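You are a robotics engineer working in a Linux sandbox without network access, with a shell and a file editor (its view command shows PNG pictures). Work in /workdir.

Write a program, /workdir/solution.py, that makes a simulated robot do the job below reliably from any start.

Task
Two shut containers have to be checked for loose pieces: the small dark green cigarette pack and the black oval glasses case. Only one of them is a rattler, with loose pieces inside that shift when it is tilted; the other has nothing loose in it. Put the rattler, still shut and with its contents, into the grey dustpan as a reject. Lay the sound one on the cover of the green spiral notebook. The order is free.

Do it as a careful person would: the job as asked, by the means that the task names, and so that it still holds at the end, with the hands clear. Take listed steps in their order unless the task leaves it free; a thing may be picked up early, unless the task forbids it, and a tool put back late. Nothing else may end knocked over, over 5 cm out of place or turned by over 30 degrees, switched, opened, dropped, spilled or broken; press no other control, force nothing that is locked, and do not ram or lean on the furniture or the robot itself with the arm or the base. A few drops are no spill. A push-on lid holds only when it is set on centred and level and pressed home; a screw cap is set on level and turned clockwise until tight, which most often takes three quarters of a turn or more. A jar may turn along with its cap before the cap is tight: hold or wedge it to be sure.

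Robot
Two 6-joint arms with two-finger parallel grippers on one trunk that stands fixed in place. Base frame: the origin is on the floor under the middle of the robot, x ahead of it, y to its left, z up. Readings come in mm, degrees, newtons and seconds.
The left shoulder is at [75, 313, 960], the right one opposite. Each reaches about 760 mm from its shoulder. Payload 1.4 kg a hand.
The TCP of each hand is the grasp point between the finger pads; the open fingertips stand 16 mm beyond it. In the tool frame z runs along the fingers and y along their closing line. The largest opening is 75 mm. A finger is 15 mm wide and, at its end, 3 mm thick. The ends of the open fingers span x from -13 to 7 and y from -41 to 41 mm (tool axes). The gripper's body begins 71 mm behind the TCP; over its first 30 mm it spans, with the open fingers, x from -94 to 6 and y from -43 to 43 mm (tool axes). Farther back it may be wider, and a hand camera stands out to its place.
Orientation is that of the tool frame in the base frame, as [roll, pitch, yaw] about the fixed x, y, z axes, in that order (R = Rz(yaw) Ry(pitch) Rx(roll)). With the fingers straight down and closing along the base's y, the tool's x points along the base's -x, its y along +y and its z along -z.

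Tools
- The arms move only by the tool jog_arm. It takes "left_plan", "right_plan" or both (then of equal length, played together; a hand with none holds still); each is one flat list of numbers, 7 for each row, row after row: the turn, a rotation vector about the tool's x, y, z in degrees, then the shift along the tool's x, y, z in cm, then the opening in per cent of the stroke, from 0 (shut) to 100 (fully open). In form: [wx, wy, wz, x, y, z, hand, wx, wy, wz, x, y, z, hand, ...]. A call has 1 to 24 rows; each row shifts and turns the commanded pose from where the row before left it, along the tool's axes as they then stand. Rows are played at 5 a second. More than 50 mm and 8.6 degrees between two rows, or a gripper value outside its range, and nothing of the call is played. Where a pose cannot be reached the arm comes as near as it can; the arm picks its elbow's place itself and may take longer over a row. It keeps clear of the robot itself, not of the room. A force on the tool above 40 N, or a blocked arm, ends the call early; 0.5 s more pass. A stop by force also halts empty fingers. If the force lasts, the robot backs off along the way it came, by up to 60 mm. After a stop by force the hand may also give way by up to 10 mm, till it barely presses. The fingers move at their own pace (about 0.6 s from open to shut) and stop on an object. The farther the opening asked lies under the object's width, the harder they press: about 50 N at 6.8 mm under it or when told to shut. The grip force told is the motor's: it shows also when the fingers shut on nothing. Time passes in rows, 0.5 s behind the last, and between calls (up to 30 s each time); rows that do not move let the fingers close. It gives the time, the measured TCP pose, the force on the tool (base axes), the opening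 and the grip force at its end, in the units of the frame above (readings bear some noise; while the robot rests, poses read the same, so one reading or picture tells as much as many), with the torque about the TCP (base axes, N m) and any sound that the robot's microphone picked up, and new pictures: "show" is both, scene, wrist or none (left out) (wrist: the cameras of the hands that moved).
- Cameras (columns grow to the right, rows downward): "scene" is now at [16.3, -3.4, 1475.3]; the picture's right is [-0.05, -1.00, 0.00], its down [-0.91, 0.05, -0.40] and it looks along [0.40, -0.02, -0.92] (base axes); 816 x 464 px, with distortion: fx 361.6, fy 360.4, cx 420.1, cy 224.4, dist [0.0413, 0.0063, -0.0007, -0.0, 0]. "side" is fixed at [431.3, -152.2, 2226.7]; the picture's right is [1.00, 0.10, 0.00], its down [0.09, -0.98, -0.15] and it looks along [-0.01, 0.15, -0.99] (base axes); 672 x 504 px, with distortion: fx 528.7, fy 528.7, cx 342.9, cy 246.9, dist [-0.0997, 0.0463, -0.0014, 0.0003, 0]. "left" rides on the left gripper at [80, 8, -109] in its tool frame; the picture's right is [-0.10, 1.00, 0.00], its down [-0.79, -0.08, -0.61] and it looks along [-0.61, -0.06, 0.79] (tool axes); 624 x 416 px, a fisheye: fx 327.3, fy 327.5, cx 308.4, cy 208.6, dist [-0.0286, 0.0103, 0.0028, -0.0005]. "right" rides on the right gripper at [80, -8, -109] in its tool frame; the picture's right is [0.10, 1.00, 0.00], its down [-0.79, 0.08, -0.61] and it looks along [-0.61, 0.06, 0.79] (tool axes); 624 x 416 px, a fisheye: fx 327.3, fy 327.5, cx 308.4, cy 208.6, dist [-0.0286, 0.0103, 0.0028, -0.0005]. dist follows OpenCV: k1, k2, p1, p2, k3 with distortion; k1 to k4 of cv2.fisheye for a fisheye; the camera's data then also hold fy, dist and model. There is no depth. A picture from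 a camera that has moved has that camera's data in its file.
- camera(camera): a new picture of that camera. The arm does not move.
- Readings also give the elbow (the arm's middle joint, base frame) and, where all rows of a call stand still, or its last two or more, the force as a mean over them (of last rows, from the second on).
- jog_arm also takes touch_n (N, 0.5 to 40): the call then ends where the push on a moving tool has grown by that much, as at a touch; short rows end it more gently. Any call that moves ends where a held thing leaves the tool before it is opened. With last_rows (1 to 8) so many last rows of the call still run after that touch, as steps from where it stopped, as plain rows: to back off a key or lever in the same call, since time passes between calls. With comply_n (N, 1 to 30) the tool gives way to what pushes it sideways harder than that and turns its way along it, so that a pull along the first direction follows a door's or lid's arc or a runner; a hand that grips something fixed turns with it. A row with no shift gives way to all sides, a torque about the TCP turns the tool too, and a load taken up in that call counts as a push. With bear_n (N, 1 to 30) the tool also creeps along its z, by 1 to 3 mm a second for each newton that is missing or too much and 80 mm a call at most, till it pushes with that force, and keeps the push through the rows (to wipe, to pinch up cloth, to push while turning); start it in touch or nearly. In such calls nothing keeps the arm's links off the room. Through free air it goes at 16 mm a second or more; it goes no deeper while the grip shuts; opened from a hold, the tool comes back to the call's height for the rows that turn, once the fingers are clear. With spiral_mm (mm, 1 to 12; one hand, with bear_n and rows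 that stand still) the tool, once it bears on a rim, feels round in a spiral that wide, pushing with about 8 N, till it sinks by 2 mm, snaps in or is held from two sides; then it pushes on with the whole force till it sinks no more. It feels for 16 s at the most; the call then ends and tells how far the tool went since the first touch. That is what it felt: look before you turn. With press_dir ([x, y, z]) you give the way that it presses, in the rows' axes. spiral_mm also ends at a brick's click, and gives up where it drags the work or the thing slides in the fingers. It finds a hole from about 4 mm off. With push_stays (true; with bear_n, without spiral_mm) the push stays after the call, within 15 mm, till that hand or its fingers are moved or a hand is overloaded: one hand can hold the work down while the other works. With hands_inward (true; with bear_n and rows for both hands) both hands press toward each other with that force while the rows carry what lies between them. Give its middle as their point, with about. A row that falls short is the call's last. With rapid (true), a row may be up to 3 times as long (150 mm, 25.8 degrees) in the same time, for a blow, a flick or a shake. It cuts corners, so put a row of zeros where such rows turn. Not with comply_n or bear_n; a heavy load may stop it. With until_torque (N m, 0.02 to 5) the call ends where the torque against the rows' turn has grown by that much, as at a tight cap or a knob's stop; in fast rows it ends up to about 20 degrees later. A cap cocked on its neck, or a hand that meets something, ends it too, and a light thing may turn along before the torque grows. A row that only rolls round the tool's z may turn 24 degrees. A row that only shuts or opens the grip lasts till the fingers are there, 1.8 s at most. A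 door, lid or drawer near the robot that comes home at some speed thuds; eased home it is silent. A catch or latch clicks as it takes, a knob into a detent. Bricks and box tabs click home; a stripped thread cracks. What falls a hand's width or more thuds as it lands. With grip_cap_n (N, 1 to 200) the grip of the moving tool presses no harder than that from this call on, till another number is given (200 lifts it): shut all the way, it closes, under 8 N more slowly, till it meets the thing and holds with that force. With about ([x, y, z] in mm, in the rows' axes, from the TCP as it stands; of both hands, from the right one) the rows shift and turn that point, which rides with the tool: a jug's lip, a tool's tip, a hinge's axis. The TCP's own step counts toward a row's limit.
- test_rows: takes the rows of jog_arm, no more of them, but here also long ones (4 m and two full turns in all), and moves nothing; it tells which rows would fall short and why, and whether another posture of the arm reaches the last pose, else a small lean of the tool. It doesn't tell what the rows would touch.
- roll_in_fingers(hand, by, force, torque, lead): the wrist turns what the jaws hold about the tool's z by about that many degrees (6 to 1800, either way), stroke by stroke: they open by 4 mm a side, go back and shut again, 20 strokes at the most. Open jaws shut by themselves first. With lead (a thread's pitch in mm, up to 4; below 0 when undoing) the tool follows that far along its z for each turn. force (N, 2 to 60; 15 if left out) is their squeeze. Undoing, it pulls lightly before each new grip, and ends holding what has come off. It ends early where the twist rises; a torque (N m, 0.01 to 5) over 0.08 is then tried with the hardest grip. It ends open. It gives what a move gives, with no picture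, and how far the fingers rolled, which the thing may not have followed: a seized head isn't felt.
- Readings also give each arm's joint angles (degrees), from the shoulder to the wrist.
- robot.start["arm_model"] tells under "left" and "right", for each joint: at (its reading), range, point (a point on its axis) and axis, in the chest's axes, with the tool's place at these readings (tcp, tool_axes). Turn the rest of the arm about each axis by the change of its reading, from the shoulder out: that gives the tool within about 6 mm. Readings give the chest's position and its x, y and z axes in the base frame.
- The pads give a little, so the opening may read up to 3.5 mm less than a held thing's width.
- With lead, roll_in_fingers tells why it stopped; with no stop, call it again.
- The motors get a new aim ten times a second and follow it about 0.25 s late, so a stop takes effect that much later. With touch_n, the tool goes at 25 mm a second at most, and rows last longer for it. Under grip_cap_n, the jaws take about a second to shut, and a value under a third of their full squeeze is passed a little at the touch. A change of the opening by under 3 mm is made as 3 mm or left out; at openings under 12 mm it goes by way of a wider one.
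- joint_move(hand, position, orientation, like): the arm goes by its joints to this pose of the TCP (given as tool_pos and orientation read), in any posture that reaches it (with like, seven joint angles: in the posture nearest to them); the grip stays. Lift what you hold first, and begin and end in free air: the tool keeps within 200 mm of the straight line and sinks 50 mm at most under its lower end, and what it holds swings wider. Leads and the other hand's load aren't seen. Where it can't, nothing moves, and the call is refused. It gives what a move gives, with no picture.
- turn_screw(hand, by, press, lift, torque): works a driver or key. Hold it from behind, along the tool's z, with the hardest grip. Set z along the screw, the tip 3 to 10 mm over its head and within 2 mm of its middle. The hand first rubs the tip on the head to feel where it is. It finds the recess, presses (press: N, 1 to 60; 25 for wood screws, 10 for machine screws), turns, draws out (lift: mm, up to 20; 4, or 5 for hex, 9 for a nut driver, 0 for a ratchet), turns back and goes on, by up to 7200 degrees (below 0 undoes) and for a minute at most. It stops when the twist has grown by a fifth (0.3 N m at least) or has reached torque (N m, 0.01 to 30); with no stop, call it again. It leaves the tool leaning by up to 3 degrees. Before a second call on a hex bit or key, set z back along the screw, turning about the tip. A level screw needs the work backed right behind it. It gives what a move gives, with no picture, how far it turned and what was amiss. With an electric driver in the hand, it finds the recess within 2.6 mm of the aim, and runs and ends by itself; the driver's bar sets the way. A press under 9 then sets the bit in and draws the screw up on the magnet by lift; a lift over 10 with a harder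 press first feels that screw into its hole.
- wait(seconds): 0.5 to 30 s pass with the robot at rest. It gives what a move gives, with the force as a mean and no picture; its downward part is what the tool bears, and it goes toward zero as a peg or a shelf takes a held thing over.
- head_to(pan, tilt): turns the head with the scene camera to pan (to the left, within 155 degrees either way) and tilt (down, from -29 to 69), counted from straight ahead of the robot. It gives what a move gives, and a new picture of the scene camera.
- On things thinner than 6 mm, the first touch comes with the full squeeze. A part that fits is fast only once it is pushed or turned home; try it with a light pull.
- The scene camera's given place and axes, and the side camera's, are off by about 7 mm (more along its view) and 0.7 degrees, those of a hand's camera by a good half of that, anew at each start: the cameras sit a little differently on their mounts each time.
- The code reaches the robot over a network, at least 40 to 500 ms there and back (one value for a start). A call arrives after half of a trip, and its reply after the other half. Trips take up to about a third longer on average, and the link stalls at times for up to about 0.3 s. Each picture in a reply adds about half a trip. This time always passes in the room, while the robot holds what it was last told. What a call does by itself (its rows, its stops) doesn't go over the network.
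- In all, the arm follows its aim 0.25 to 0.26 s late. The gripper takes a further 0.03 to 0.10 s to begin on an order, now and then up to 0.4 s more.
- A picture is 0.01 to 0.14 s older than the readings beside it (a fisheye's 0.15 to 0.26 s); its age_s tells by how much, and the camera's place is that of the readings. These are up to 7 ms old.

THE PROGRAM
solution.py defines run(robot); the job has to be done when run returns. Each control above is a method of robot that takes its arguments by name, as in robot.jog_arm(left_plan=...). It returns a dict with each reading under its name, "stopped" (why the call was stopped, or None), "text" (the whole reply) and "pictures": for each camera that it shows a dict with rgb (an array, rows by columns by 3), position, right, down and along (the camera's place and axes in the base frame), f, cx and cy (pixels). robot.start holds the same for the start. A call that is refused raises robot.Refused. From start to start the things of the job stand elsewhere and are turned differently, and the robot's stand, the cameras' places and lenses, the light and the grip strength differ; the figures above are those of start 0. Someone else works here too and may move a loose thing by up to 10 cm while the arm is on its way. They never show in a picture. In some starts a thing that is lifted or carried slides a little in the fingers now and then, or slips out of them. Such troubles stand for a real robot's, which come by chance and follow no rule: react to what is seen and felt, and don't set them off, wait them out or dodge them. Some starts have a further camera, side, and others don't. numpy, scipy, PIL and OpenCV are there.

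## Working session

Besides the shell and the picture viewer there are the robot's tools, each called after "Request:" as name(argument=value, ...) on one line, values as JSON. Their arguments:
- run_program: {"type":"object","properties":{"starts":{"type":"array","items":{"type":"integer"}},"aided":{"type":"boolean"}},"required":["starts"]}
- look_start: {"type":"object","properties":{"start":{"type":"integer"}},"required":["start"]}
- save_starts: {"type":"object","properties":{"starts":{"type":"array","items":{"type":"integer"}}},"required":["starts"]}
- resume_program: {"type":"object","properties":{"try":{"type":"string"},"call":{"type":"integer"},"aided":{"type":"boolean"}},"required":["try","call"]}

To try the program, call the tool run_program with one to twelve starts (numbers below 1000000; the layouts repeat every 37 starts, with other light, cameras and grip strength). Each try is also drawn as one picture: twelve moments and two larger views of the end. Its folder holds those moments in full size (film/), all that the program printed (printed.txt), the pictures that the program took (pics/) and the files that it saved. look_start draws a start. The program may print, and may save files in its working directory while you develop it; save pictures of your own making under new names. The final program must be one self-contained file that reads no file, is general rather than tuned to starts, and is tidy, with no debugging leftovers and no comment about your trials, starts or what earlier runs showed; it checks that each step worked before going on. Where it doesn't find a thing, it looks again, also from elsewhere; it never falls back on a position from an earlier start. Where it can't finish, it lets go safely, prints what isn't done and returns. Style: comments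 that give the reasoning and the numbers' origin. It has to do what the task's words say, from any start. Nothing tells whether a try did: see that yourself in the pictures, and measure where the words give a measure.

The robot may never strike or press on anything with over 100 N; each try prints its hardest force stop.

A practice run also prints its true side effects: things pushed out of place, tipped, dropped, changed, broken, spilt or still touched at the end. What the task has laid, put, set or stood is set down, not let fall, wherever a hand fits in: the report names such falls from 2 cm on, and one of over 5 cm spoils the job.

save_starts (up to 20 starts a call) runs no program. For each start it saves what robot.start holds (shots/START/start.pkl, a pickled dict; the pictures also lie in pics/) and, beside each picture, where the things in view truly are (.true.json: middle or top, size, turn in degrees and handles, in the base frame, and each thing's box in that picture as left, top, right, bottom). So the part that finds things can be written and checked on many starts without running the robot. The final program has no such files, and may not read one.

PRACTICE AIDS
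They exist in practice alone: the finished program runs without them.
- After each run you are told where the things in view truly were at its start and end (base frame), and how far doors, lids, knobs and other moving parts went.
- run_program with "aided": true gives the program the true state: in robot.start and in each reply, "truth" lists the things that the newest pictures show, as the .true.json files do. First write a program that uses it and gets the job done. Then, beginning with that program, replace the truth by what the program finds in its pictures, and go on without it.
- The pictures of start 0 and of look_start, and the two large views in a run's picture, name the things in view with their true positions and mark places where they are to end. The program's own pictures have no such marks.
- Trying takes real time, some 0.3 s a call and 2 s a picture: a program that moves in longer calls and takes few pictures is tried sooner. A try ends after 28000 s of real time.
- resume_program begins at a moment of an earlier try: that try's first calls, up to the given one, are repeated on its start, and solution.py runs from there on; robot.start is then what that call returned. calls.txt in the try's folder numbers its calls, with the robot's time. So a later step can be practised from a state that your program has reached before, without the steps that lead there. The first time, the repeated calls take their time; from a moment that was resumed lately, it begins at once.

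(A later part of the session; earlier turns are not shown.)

```bash
cd /workdir && cat src/f_hand.py src/g_job.py
```

```text
# ---------------------------------------------------------------------------------- handling

SHIFT = 0.12        # N m; a change of torque that stands out from the joints' friction, which makes up to 0.09
LOOSE = 10.0        # a load that has slid this far toward the fingertips has used up half of its hold


def look_at(arm, thing, postures=()):
    """Find a thing in the picture that came with the arm's last move, as it is given or in another posture.

    Returns it, the hand's true tilt and, for the case, the side of its strap.
    """
    view, pivot = arm.view(), arm.tool[:3, 3]
    sighting = or_upset(find_from_hand(view, thing, pivot), postures,
                        lambda posture: find_from_hand(view, replace(thing, kind=posture), pivot), thing)
    if rank(sighting, thing) < 0.5:
        raise Trouble(f'the {arm.side} hand does not see the {thing.kind.name} where it was')
    found = sighting.thing
    if abs(wrap(found.yaw - thing.yaw)) > np.pi / 2:        # keep the same end in front
        found = replace(found, yaw=found.yaw + np.pi)
    return found, sighting.tilt, strap_side(view, as_shown(found, sighting.tilt, pivot)) if found.kind is CASE else 0


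def pull_in(arm, pack, things, postures, chance):
    """Draw the pack toward the robot with one stroke of the shut fingers."""
    # Look from above where the stroke would begin. The arm rests first, as a picture is older than the readings.
    path = best_stroke(arm, pack, things, np.eye(3), chance) or [
        pose(pack.place + 40 * arm.inward(pack.place), facing(bearing(pack.place - arm.root), rad(60), np.pi / 2))]
    arm.opening = 0
    arm.swing(shifted(path[0], 80 * UP), rest=3, show=True)
    found, tilt, _ = look_at(arm, pack, postures)
    if moved(found, pack, 50, 25):
        raise Trouble('the pack has been moved')
    arm.learn_offset(found.place - pack.place)
    pack, things = found, [replace(thing, place=thing.place + found.place - pack.place) for thing in things]
    path = best_stroke(arm, pack, things, tilt, chance)
    if path is None:
        raise Trouble('there is no room to draw the pack in')
    # The hand may have to roll over first, which takes its camera underneath.
    arm.swing(shifted(path[0], 80 * UP), shifted(path[0], 38 * UP), rest=2, show=True)
    found = look_at(arm, pack)[0]
    if moved(found, pack, 15, 12):
        raise Trouble('the pack has been moved')
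    path = [shifted(tool, found.place - pack.place) for tool in path]
    # Behind the pack the fingers come to rest on its far edge; the soft arm then presses with about 5 N.
    arm.move(path[0], pace=10)
    lag = np.clip(path[0][2, 3] - arm.tool[2, 3], -8, 8) + arm.aim[2, 3] - path[0][2, 3]
    for tool in path[1:]:
        arm.line(arm.within_reach(shifted(tool, lag * UP)), pace=10)
    arm.rise(CARRY + 40)


def close_in(arm, thing, grip, postures):
    """Bring the open fingers down around a container, looking on the way.

    Returns the container as it was last seen, at the height that the fingertips felt.
    """
    kind, tilt, strap = thing.kind, np.eye(3), 0

    def backed(distance):
        """That pose, drawn back along the fingers. Case and strap together are centred 5 mm off its axis."""
        tool = thing.frame @ shifted(grip, [0, 5 * np.sign(strap), 0])
        # The hand's tilt is made up for, unless that takes the last of the arm's reach.
        tool = max(pose(tool[:3, 3], tilt.T @ tool[:3, :3]), tool,
                   key=lambda tool: min(arm.slack(shifted(tool, 30 * UP)), rad(10)))
        return shifted(tool, -distance * tool[:3, 2])

    def off(distance):
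        """How far the hand is from there: across the thing, and in height."""
        error = arm.tool[:3, 3] - backed(distance)[:3, 3]
        return abs(error @ thing.frame[:3, 1]), error[2]

    arm.opening = 75
    arm.swing(shifted(backed(110), backed(0)[:3, 0] * 15), show=True)
    found, tilt, strap = look_at(arm, thing, postures)
    if moved(found, thing, 60, 25):
        raise Trouble(f'the {kind.name} has been moved')
    arm.learn_offset(found.place - thing.place)
    thing = found
    if thing.kind.size != kind.size:        # it is to be tipped over, so the fingers stay near its top
        grip = pose(thing.kind.size[2] * UP, grip[:3, :3])
    if arm.slack(backed(0)) < -rad(3):
        raise Trouble(f'the {kind.name} is harder to reach than it seemed')
    # Someone may move it until the last moment, so look twice more; 28 mm back the tips are just above it.
    for distance in (60, 28):
        arm.move(backed(distance), rest=1, show=True)
        found, tilt, side = look_at(arm, thing)
        if moved(found, thing, 18, 12):
            raise Trouble(f'the {kind.name} has been moved')
        thing, strap = found, strap + side
    for _ in range(3):          # the less room the fingers have, the better they are centred
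        if off(28)[0] > (1.8 if kind is CASE else 4.5):
            arm.move(backed(28))
    # The camera tells heights only within 12 mm. So the tips are sent 7 mm too deep, where the soft arm
    # lays them on the desk with a few newtons, and the push is then taken back.
    lag = np.clip(arm.aim[2, 3] - arm.tool[2, 3], -8, 2)
    arm.move(shifted(backed(0), -7 * UP), pace=8)
    if off(0)[1] > 13:
        raise Trouble(f'the fingers did not get down beside the {kind.name}')
    arm.rise(arm.tool[2, 3] + lag + 5.5 - arm.aim[2, 3])
    return replace(thing, place=thing.place + (off(0)[1] + 2) * UP)


def pick_up(arm, thing, grip, postures):
    """Grip a container and lift it. One that has fallen onto its side or end is only laid flat."""
    kind, entry = thing.kind, way_in(thing.kind, grip)
    thing = close_in(arm, thing, entry, postures)
    if thing.kind.size != kind.size:
        # A finger meets it within 30 mm. Its pad sticks, so it has to go up as well to take the thing over its edge.
        across = np.copysign(30, thing.frame[:3, 1] @ (MIDDLE - thing.place)) * thing.frame[:3, 1]
        for up in (10, 25):
            arm.line(arm.within_reach(shifted(arm.aim, across + up * UP)), pace=8)
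        arm.rise(CARRY)
        raise Trouble(f'the {kind.name} had to be laid flat first')
    if entry is not grip:
        def left_to_go():
            return grip[:3, 3] - apply(np.linalg.inv(thing.frame), arm.tool[:3, 3])

        # The tips rise a little as they go, or they might jam on the desk.
        arm.line(arm.within_reach(shifted(arm.aim, left_to_go()[0] * thing.frame[:3, 0] + 2 * UP)), pace=8)
        if abs(left_to_go()[0]) > 20:
            raise Trouble(f'the fingers did not glide along the {kind.name}')
        if left_to_go()[2] < -1.5:
            arm.rise(left_to_go()[2] - 2)
    arm.opening = 0
    arm.play([arm.aim] * 3, grip_cap_n=kind.squeeze)
    if not kind.widths[0] < arm.read('width') < kind.widths[1]:
        raise Trouble(f'the fingers did not get a square hold on the {kind.name}')
    arm.load, arm.source = thing.kind, thing
    arm.grip, arm.width = np.linalg.inv(thing.frame) @ arm.tool, arm.read('width')
    arm.rise(CARRY + 15, pace=25)


def looseness(arm):
    """Find the level load in the last picture and note where it now sits.

    Returns how far it has sunk or rolled, in mm, or by how much the fingers are too near its end.
    """
    view, tool = arm.view(), arm.tool
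    frame = tool @ np.linalg.inv(arm.grip)
    guesses = [Thing(arm.load, apply(frame, step), bearing(frame[:3, 0]))
               for step in ([0, 0, 0], [0, 0, -8], [10, 0, -3], [-10, 0, -3])]
    sighting = max((refine(view, guess, tool[:3, 3], (12, 8, 5, 3, 3)) for guess in guesses), key=rank)
    if rank(sighting) > 0.45:
        place = apply(np.linalg.inv(sighting.thing.frame), tool[:3, 3])
        if arm.load is CASE:        # too little shows of its ends to tell a shift along it
            place[0] = arm.grip[0, 3]
        arm.grip = pose(place, arm.grip[:3, :3])
    rolled = 3 * (arm.width - arm.read('width'))        # the case's oval section narrows as it rolls or sinks
    return max(rolled, arm.grip[2, 3] - DEPTH, abs(arm.grip[0, 3]) - arm.load.size[0] / 2 + 22)


class Check:
    """What tilting has shown of one container; it is kept over several grips.

    Loose pieces may be heard. They also stay at the end that was down last, which shows in the
    torque about the fingers' closing line once the container is level again.
    """

    def __init__(self):
        self.shifts = []        # that torque's change, for each time that both ends were down
        self.sounds = 0
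        self.breaks = 0         # times that the tilting was broken off for a new grip

    @property
    def signs(self):
        """Above 1 the container rattles. A single sound may come from elsewhere."""
        return max(abs(np.mean(self.shifts or [0])) / SHIFT, self.sounds / 1.5)

    @property
    def done(self):
        """A quiet container needs one round, and one that shows any sign gets five."""
        return len(self.shifts) >= (1 if self.signs < 0.5 else 5)

    def tilt(self, arm, spot):
        """Tilt the load to each end in turn, until the check is done or the load needs a new grip."""
        level, *ends = tilting_poses(arm, spot)
        # Friction adds 0.03 N m against each joint's last motion, so they all come to rest from the same side.
        beside = arm.links(arm.angles(level) + rad([3, -5, 4, 4, 4, 4]))[1]
        arm.swing(level, show=True)
        while not self.done:
            arm.sounds, torques = 0, []
            for end in ends:
                # The picture may err by 8 mm, so each break allows more: the check must come to an end.
                if looseness(arm) > LOOSE + 3 * self.breaks:
                    self.breaks += 1
                    return
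                arm.swing(end, beside, level, rest=1, show=True)
                torques.append(np.dot(arm.read('moment'), arm.tool[:3, 1]))
            self.shifts.append(torques[0] - torques[1])
            self.sounds += arm.sounds
        print(f'Tilted the {arm.load.name}:', 'it rattles.' if self.signs > 1 else 'nothing was heard or felt.')


def lower(arm, berth):
    """Lower the load onto a berth until the arm stalls, and ease the push again.

    The force reading is mostly friction, but a touch shows plainly as a hand that sinks by less than
    half of what it is told. A load that has turned in the fingers touches early, with one end; a
    further step lays it flat. Returns how far above the berth's height the load has come to rest.
    """
    target = berth.frame @ arm.grip
    if arm.tool[2, 3] > target[2, 3] + 35:
        arm.move(shifted(target, 22 * UP))
    heights, lag = [arm.tool[2, 3] - target[2, 3]], arm.aim[:3, 3] - arm.tool[:3, 3]
    while heights[-1] > -35 and len(heights) < 15:
        if len(heights) == 1 or heights[-2] - heights[-1] > 6.5:        # still in free air, so steer
            lag = arm.aim[:3, 3] - arm.tool[:3, 3]
            arm.move(shifted(target, (heights[-1] - 9) * UP))
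        else:
            arm.rise(-9)
        heights.append(arm.tool[2, 3] - target[2, 3])
        steps = 2 if heights[-1] < 12 else 3
        if len(heights) > steps and heights[-1 - steps] - heights[-1] < 4.5 * steps:
            # The arm would only begin to rise 8 mm below its command; at 5 mm it hardly presses any more.
            arm.line(arm.within_reach(pose(arm.tool[:3, 3] + lag * [1, 1, 0] + 5 * UP, arm.aim[:3, :3])))
            return heights[-1]
    raise Trouble(f'nothing bears the {berth.kind.name} at its place')


def let_go(arm):
    arm.opening, arm.load = 75, None
    arm.play([arm.aim] * 2)
    arm.rise(CARRY + 20)
# --------------------------------------------------------------------------------------- job

class Job:
    """Each round starts from a fresh look at the desk and does the next thing that is missing."""

    def __init__(self, robot):
        self.robot = robot
        self.arms = Arm(robot, 'left'), Arm(robot, 'right')
        self.things = {}        # as the head last saw them
        self.ground = []        # places where things have lain
        self.overview = None    # the head's last picture with nothing in the way
        self.clutter = None     # its first, with the containers hidden: what still looks like that is neither of them
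        self.postures = {}      # other faces on which a container may lie since it was last touched
        self.known_berths = {}  # by container and goal, for as long as the things lie as they do
        self.moves = {CASE: 0, PACK: 0}
        self.checks = {CASE: Check(), PACK: Check()}
        self.laid = {}          # where containers were set down, unless they have been touched since
        self.misses = 0         # rounds in a row that ended in trouble
        self.chance = np.random.default_rng(0)

    def goal_of(self, kind):
        """Exactly one container rattles. Pieces that fit in the pack may be too light to hear or feel,
        so it is the rattler unless the case shows signs, and the stronger ones."""
        rattler = CASE if self.checks[CASE].signs > max(self.checks[PACK].signs, 1) else PACK
        return DUSTPAN if kind is rattler else NOTEBOOK

    def views(self):
        """Pictures of the desk from ever other sides, each with its shift against the head's places."""
        for pan, tilt in ((5, 55), (30, 48), (-25, 52)):
            yield View(self.robot.head_to(pan=pan, tilt=tilt)['pictures']['scene']), np.zeros(3)
        for arm in self.arms:       # from here a hand's camera sees the desk from x = 300 to 750 past its fingers
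            arm.swing(pose([330, 240 * arm.outward, DESK + 280], facing(0, rad(12))), show=True)
            view = arm.view()
            arm.park()
            yield view, arm.offset

    def seek(self, kind, view, offset):
        """The best sighting of a thing in one view: its rank, and the thing in the head's places."""
        # An upset container shows so little of itself that it is looked for only where clutter is ruled out.
        expected, postures = self.laid.get(kind), self.postures.get(kind, ()) if view is self.overview else ()
        find = partial(find_from_afar, view, middles=TILES + offset)
        sighting = or_upset(find(kind, expected=expected), postures, find, expected)
        thing = Thing(kind, sighting.thing.place - offset, sighting.thing.yaw)
        novel = self.overview.sample(self.overview.novel, self.overview.pixels([[thing.place]]))[0].item()
        return rank(sighting, expected) * (1 if novel or kind.hull is None else 0.75), thing

    def survey(self):
        """Find all four things, with both arms out of the way."""
        for arm in self.arms:
            arm.park()
        ranks, things, eyes = dict.fromkeys((PACK, CASE, NOTEBOOK, DUSTPAN), 0), {}, {}
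        for count, (view, offset) in enumerate(self.views()):
            if count == 0:
                self.overview = view
                if self.clutter:
                    view.rule_out(self.clutter)
            for kind in [kind for kind in ranks if ranks[kind] < 0.7]:
                sureness, thing = self.seek(kind, view, offset)
                if sureness > ranks[kind]:
                    ranks[kind], things[kind], eyes[kind] = sureness, thing, view.place
            # A thing in the clear ranks above 0.8, under glare or on a dark ground about 0.65, and clutter below 0.6.
            if min(ranks.values()) >= (0.7 if count < 2 else 0.6):
                break
        for kind in ranks:
            if ranks[kind] < 0.5:
                raise Trouble(f'the {kind.name} was not found')
        self.things = things
        if not self.clutter:
            self.clutter = self.overview
            for kind in (PACK, CASE):
                self.clutter.hide(apply(things[kind].frame, kind.hull))
        for kind in (PACK, CASE):       # what lies on a goal is higher than the desk, and so nearer to the eye
            thing, eye = things[kind], eyes[kind]
            for goal in (NOTEBOOK, DUSTPAN):
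                higher = thing.place + (eye - thing.place) * goal.bed[3] / (eye[2] - DESK)
                if margin([higher], things[goal]) > 0:
                    things[kind] = replace(thing, place=higher)
        self.ground += [thing.place for thing in self.things.values()]
        self.ground += list(apply(self.things[NOTEBOOK].frame, rectangle(-90, 90, 60, 0)))

    def goals_have_moved(self, arm):
        """Look past the working arm at the notebook and the dustpan, and note any new place."""
        view = View(self.robot.camera(camera='scene')['pictures']['scene'])
        arm.hide_in(view)
        changed = False
        for kind in (NOTEBOOK, DUSTPAN):
            old = self.things[kind]
            there = refine(view, old)
            if there.seen > 0.3 and there.quality > 0.75 and not moved(there.thing, old, 12, 6):
                continue
            new = find_from_afar(view, kind, [old.place], 130)
            if new.seen > 0.3 and new.quality > max(0.7, there.quality) and moved(new.thing, old, 12, 6):
                self.things[kind], changed = new.thing, True
        if changed:
            self.known_berths.clear()
        return changed

    def missing(self):
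        """The containers that are not yet checked and at their goals. The head's places of two things
        in one picture agree within about 10 mm, so that much more may seem to stick out than was planned."""
        return [kind for kind in (CASE, PACK) if not self.checks[kind].done or kind not in self.laid
                or margin(footprint(self.things[kind]), self.things[self.goal_of(kind)]) < -18]

    def nearest_arm(self, thing):
        return min(self.arms, key=lambda arm: apart(arm.root, thing.place))

    def seen_by(self, arm, kind):
        """A thing, and the list of the others, in an arm's own readings."""
        things = {key: replace(thing, place=thing.place + arm.offset) for key, thing in self.things.items()}
        return things.pop(kind), list(things.values())

    def berths(self, arm, kind):
        """Where a container may be taken, in this arm's readings: to its goal, or to the desk, where
        the arm that is nearest to that goal takes it with a new grip. Each such stop costs more."""
        goal = self.things[self.goal_of(kind)]
        if (kind, goal) not in self.known_berths:       # they take a second to work out, while a load may slide
            giver, taker = self.nearest_arm(self.things[kind]), self.nearest_arm(goal)
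            others = [thing for key, thing in self.things.items() if key is not kind]
            direct, choices = berths_on(goal, kind), bare_berths(self.overview, self.ground, self.things[kind], others)
            relays = relay_berths(giver, taker, kind, choices, direct, others)
            relays = [(cost + 2 + 2 * self.moves[kind], berth) for cost, berth in relays]
            self.known_berths[kind, goal] = sorted(direct + relays, key=lambda entry: entry[0])
        return [(cost, replace(berth, place=berth.place + arm.offset)) for cost, berth in self.known_berths[kind, goal]]

    def plan(self, kind):
        """The arm, grip and berth for a container's next move. After trouble, chance brings in other grips."""
        plans = []
        for arm in self.arms:
            thing, others = self.seen_by(arm, kind)
            holds = holds_on(arm, thing, others)
            berths = self.berths(arm, kind) if holds else []
            for cost, grip in holds:
                onward, berth = best_berth(arm, grip, berths, others)
                if berth:
                    plans.append((cost + onward + self.chance.uniform(0, 2 * max(self.misses - 1, 0)), arm, grip, berth))
        if not plans:
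            raise Trouble(f'no arm can take the {kind.name} to the {self.goal_of(kind).name}')
        return min(plans, key=lambda plan: plan[0])[1:]

    def touch(self, kind):
        """Note that a container is about to be touched, which may upset it. Returns how else it may lie already."""
        self.laid.pop(kind, None)
        postures, self.postures[kind] = self.postures.get(kind, ()), UPSET[kind]
        return postures

    def bring(self, kind):
        """Pick a container up, check it if that is still to do, and set it down at or nearer to its goal."""
        arm, grip, berth = self.plan(kind)
        before = arm.offset
        pick_up(arm, self.seen_by(arm, kind)[0], grip, self.touch(kind))
        if not self.checks[kind].done:      # near the berth is well inside the desk's edges, should it fall
            self.checks[kind].tilt(arm, 0.3 * arm.source.place + 0.7 * (berth.place + arm.offset - before))
        for _ in range(4):
            _, berth = best_berth(arm, arm.grip, self.berths(arm, kind), self.seen_by(arm, kind)[1])
            if berth is None:
                raise Trouble(f'the {kind.name} is not held so that it could be set down at its goal')
            arm.swing(shifted(berth.frame @ arm.grip, CARRY * UP), show=True)
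            looseness(arm)
            if self.goals_have_moved(arm):
                continue
            arm.move(shifted(berth.frame @ arm.grip, 22 * UP))
            if not self.goals_have_moved(arm):
                break
            arm.rise(CARRY - 10)
        else:
            raise Trouble(f'the goal of the {kind.name} does not stay in one place')
        if lower(arm, berth) > 22:      # the arm's own error in height is 12 mm at most
            raise Trouble(f'something is under the {kind.name}')
        let_go(arm)
        self.laid[kind] = replace(berth, place=(berth.place - arm.offset) * [1, 1, 0] + DESK * UP)
        self.postures[kind] = () if arm.source.kind is kind else UPSET[kind]
        self.moves[kind] += 1

    def advance(self):
        """Do the next step. A pack beyond a good grip's reach is drawn in first: the low hand needs the room
        that the case would take up on the notebook. If that fails time and again, any grip is tried in between,
        and in the end the case goes first."""
        missing = self.missing()
        if missing == [PACK] or PACK in missing and self.misses < 7:
            arm = self.nearest_arm(self.things[PACK])
            pack, others = self.seen_by(arm, PACK)
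            good = 3.5 if self.misses % 3 < 2 else np.inf
            if apart(pack.place, arm.root) > 540 and not any(cost < good for cost, _ in holds_on(arm, pack, others)):
                return pull_in(arm, pack, others, self.touch(PACK), self.chance)
        return self.bring(missing[0])

    def recover(self):
        """Leave both hands empty and above everything. A load goes back to where it came from."""
        for arm in self.arms:
            for attempt in range(4):
                try:
                    if arm.load:
                        if attempt < 2:
                            arm.rise(max(DESK + CARRY + 30 - arm.tool[2, 3], 0))
                            arm.swing(shifted(arm.source.frame @ arm.grip, CARRY * UP))
                        else:       # the way back is barred, so it goes down where it is
                            frame = arm.tool @ np.linalg.inv(arm.grip)
                            arm.source = Thing(arm.load, np.array([*frame[:2, 3], DESK]), bearing(frame[:3, 0]))
                        lower(arm, arm.source)
                        let_go(arm)
                    if arm.tool[2, 3] < DESK + CARRY + 20:
                        if arm.opening == 0 and arm.read('width') > 3:      # something is between the fingers
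                            arm.opening = min(arm.read('width') + 10, 75)
                            arm.play([arm.aim] * 2)
                        arm.rise(DESK + CARRY + 45 - arm.tool[2, 3])
                    break
                except Trouble as trouble:
                    print(f'While clearing the {arm.side} hand: {trouble}.')

    def work(self):
        """A job without trouble takes 3 to 8 rounds; give up after 40, or after 10 bad ones in a row."""
        for rounds_left in range(40, -1, -1):
            try:
                self.survey()
                if not self.missing():
                    print('Done:', ' and '.join(f'the {kind.name} lies {"in" if self.goal_of(kind) is DUSTPAN else "on"} '
                                                f'the {self.goal_of(kind).name}' for kind in (CASE, PACK)) + '.')
                    return
                if not rounds_left:
                    break
                self.advance()
                self.misses = 0
            except Trouble as trouble:
                print(f'Looking again: {trouble}.')
                self.recover()
                self.misses += 1
                if self.misses == 10:
                    break
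        for kind in self.missing() if self.things else (CASE, PACK):
            print(f'Not done: the {kind.name} is not', 'set down at its goal.' if self.checks[kind].done else 'checked and sorted.')


def run(robot):
    Job(robot).work()
```

```bash
cd /workdir && cat dev/tail.py; cat dev/e21.py; cat dev/tr.sh
```

```text
# ---- development logging (not part of the final program)
import pickle as _pickle, time as _time
_LOG = []
def _say(*a):
    with open('trace.txt', 'a') as f: print(*a, file=f)
def _n(v, d=0): return '[' + ' '.join('%.*f' % (d, x) for x in np.ravel(v)) + ']'
def _th(t): return '%s %s %.0f' % (t.kind.name.split()[-1], _n(t.place), np.degrees(wrap(t.yaw)))
_PH = ['']; _CUR = ['']
class _Robot:
    def __init__(s, r): s.r = r; s.start = r.start; s.Refused = r.Refused; s.n = 0; _LOG.append(dict(call='start', r=r.start, ph='', n=0))
    def __getattr__(s, name):
        def call(**k):
            s.n += 1; r = getattr(s.r, name)(**k); _LOG.append(dict(call=name, k=k, r=r, ph=_PH[-1], n=s.n)); _Robot.last = s.n; return r
        return call
def _truth():
    for e in _LOG[::-1]:
        if e['r'].get('pictures'): return {t['name']: t for t in e['r'].get('truth') or []}
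def _wrap(name, after=None, owner=None):
    f = getattr(owner, name) if owner else globals()[name]
    def g(*a, **k):
        for x in a:
            if isinstance(x, Thing) and not after: _CUR[0] = x.kind.name
        if not after: _PH.append(name); _say('==', name, *[_th(x) for x in a if isinstance(x, Thing)])
        try: out = f(*a, **k)
        except Trouble as t:
            if not after: _say('!!', name, t)
            raise
        finally:
            if not after: _PH.pop()
        if after: after(out, *a, **k)
        elif isinstance(out, float): _say('  ->', round(out, 2))
        return out
    setattr(owner, name, g) if owner else globals().__setitem__(name, g)
def _sight(s, view, *a, **k):
    t = _truth().get(s.thing.kind.name); _LOG[-1].setdefault('sight', []).append((s.thing.kind.name, s.thing.place, s.thing.yaw, s.tilt, s.seen, s.quality))
    _say('   see', _th(s.thing), '' if s.thing.kind in (PACK, CASE, NOTEBOOK, DUSTPAN) else 'UPSET%d' % s.thing.kind.size[2], 'q%.2f s%.2f' % (s.quality, s.seen), _n(Rotation.from_matrix(s.tilt).as_rotvec(degrees=True)[:2], 1), 'TRUE %s %s t%s' % (_n(t['centre']), t['yaw'], t['tilt']) if t else '')
_play = Arm.play
def _logged(a, path, *x, **k):
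    try: _play(a, path, *x, **k)
    finally:
        r = a.readings; _LOG[-1].update(side=a.side, aim=a.aim, load=a.load and a.load.name, grip=a.grip, mount=a.mount, offset=a.offset)
        _say('%d %s t%.1f n%d at%s err%s e%.0f F%s w%.1f g%.0f' % (_Robot.last, a.side[0], r['time_s'], len(path), _n(a.tool[:3, 3]), _n(a.tool[:3, 3] - a.aim[:3, 3]), a.read('joint angles')[3], _n(a.read('contact_force')), a.read('width'), a.read('grasp_force')), (lambda t: 'T%s t%s' % (_n(t['centre']), t['tilt']) if t else '')(_tr(_CUR[0])), r.get('heard') or '', (r['stopped'] or '')[:150])
Arm.play = _logged
for _f in ('find_from_afar', 'find_from_hand'): _wrap(_f, _sight)
for _f in ('pull_in', 'pick_up', 'lower'): _wrap(_f)
for _f in ('survey', 'recover'): _wrap(_f, None, Job)
def _tr(name):
    for e in _LOG[::-1]:
        for t in e['r'].get('truth') or []:
            if t['name'] == name: return t
def _sunk(out, arm):
    t = _tr(arm.load.name)
    _say('   held', _n(arm.grip[:3, 3], 1), round(out), 'TRUE dz %.0f t%s' % (arm.tool[2, 3] - t['centre'][2] + arm.load.size[2] / 2, t['tilt']) if t else '')
_wrap('looseness', _sunk)
_wrap('strap_side', lambda out, *a: _say('   strap %.2f' % out))
_wrap('tilt', lambda out, c, *a: _say('   check', _n(c.shifts, 3), c.sounds, c.done), Check)
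_wrap('goals_have_moved', lambda out, j, a: _say('   goals moved', out), Job)
_wrap('plan', lambda out, j, k: _say('   plan', out[0].side, 'lean %.0f shift %.0f' % (np.degrees(np.arccos(-out[1][2, 2])), np.hypot(*out[1][:2, 3])), _th(out[2])), Job)
_run = run
def run(robot):
    try: _run(_Robot(robot))
    finally: _pickle.dump(_LOG, open('log.pkl', 'wb'))


_MODE=[None]
def run(robot):
    robot=_Robot(robot)
    try:
        J=Job(robot); arm=J.arms[0]; J.survey(); p=J.things[PACK].place
        mode='end' if p[1]>330 and p[0]<600 else 'side' if p[0]>650 else 'case'
        K=CASE if mode=='case' else PACK; _say('MODE',mode)
        t,oth=J.seen_by(arm,K)
        spot=np.array([480,400,0.])
        if mode=='end':
            g=min([x for x in holds_on(arm,t,oth) if abs(x[1][2,2]+np.cos(rad(45)))<.01 and abs(x[1][0,3])>10],key=lambda x:x[0])[1]
            pick_up(arm,t,g,())
            T=pose([330,440,DESK+85],facing(rad(20),rad(-45)))
            for x in range(330,500,10):
                T=pose([x,470,DESK+75],facing(rad(60),rad(-45)))
                if arm.slack(T)>0 and x>=400: break
            _say('slack',arm.slack(T),T[:3,3])
            arm.swing(pose([450,450,DESK+160],facing(0,0)),shifted(T,30*UP)); arm.load=None; arm.line(shifted(T,-16*UP),pace=6); arm.opening=75; arm.play([arm.aim]*3); arm.rise(90)
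        else:
            pick_up(arm,t,min(holds_on(arm,t,oth),key=lambda x:x[0])[1],())
            best=None
            for h in range(0,360,15):
              for roll in (88,-88):
                ax=turn(2,rad(h))@turn(0,rad(roll))@arm.grip[:3,:3]
                T=pose([560,450,DESK+12-(OPEN_HAND@ax[2]).min()],ax)
                if best is None or arm.slack(T)>arm.slack(best): best=T
            T=best; _say('slack',arm.slack(T),T[:3,3])
            arm.swing(pose([520,420,DESK+170],facing(0,rad(20))),shifted(T,90*UP),T); arm.load=None; arm.opening=arm.read('width')+4; arm.play([arm.aim]*2)
            arm.play([shifted(arm.aim,-70*T[:3,2])]*3,rapid=True); arm.rise(130)
        J.postures[K]=UPSET[K]; J.checks[CASE].shifts=[0]; J.checks[PACK].shifts=[0]; J.missing=lambda:[K] if not J.moves[K] else []
        J.work()
    except Trouble as e: _say('TROUBLE',e)
    finally: _pickle.dump(_LOG, open('log.pkl', 'wb'))
#!/bin/sh
# tr.sh RUN FROM TO : trace lines
grep -v "see notebook\|see dustpan" runs/$1/trace.txt | cut -c1-${4:-140} | awk -v a=$2 -v b=$3 '$1 ~ /^[0-9]+$/ {n=$1} n>=a && n<=b'
```

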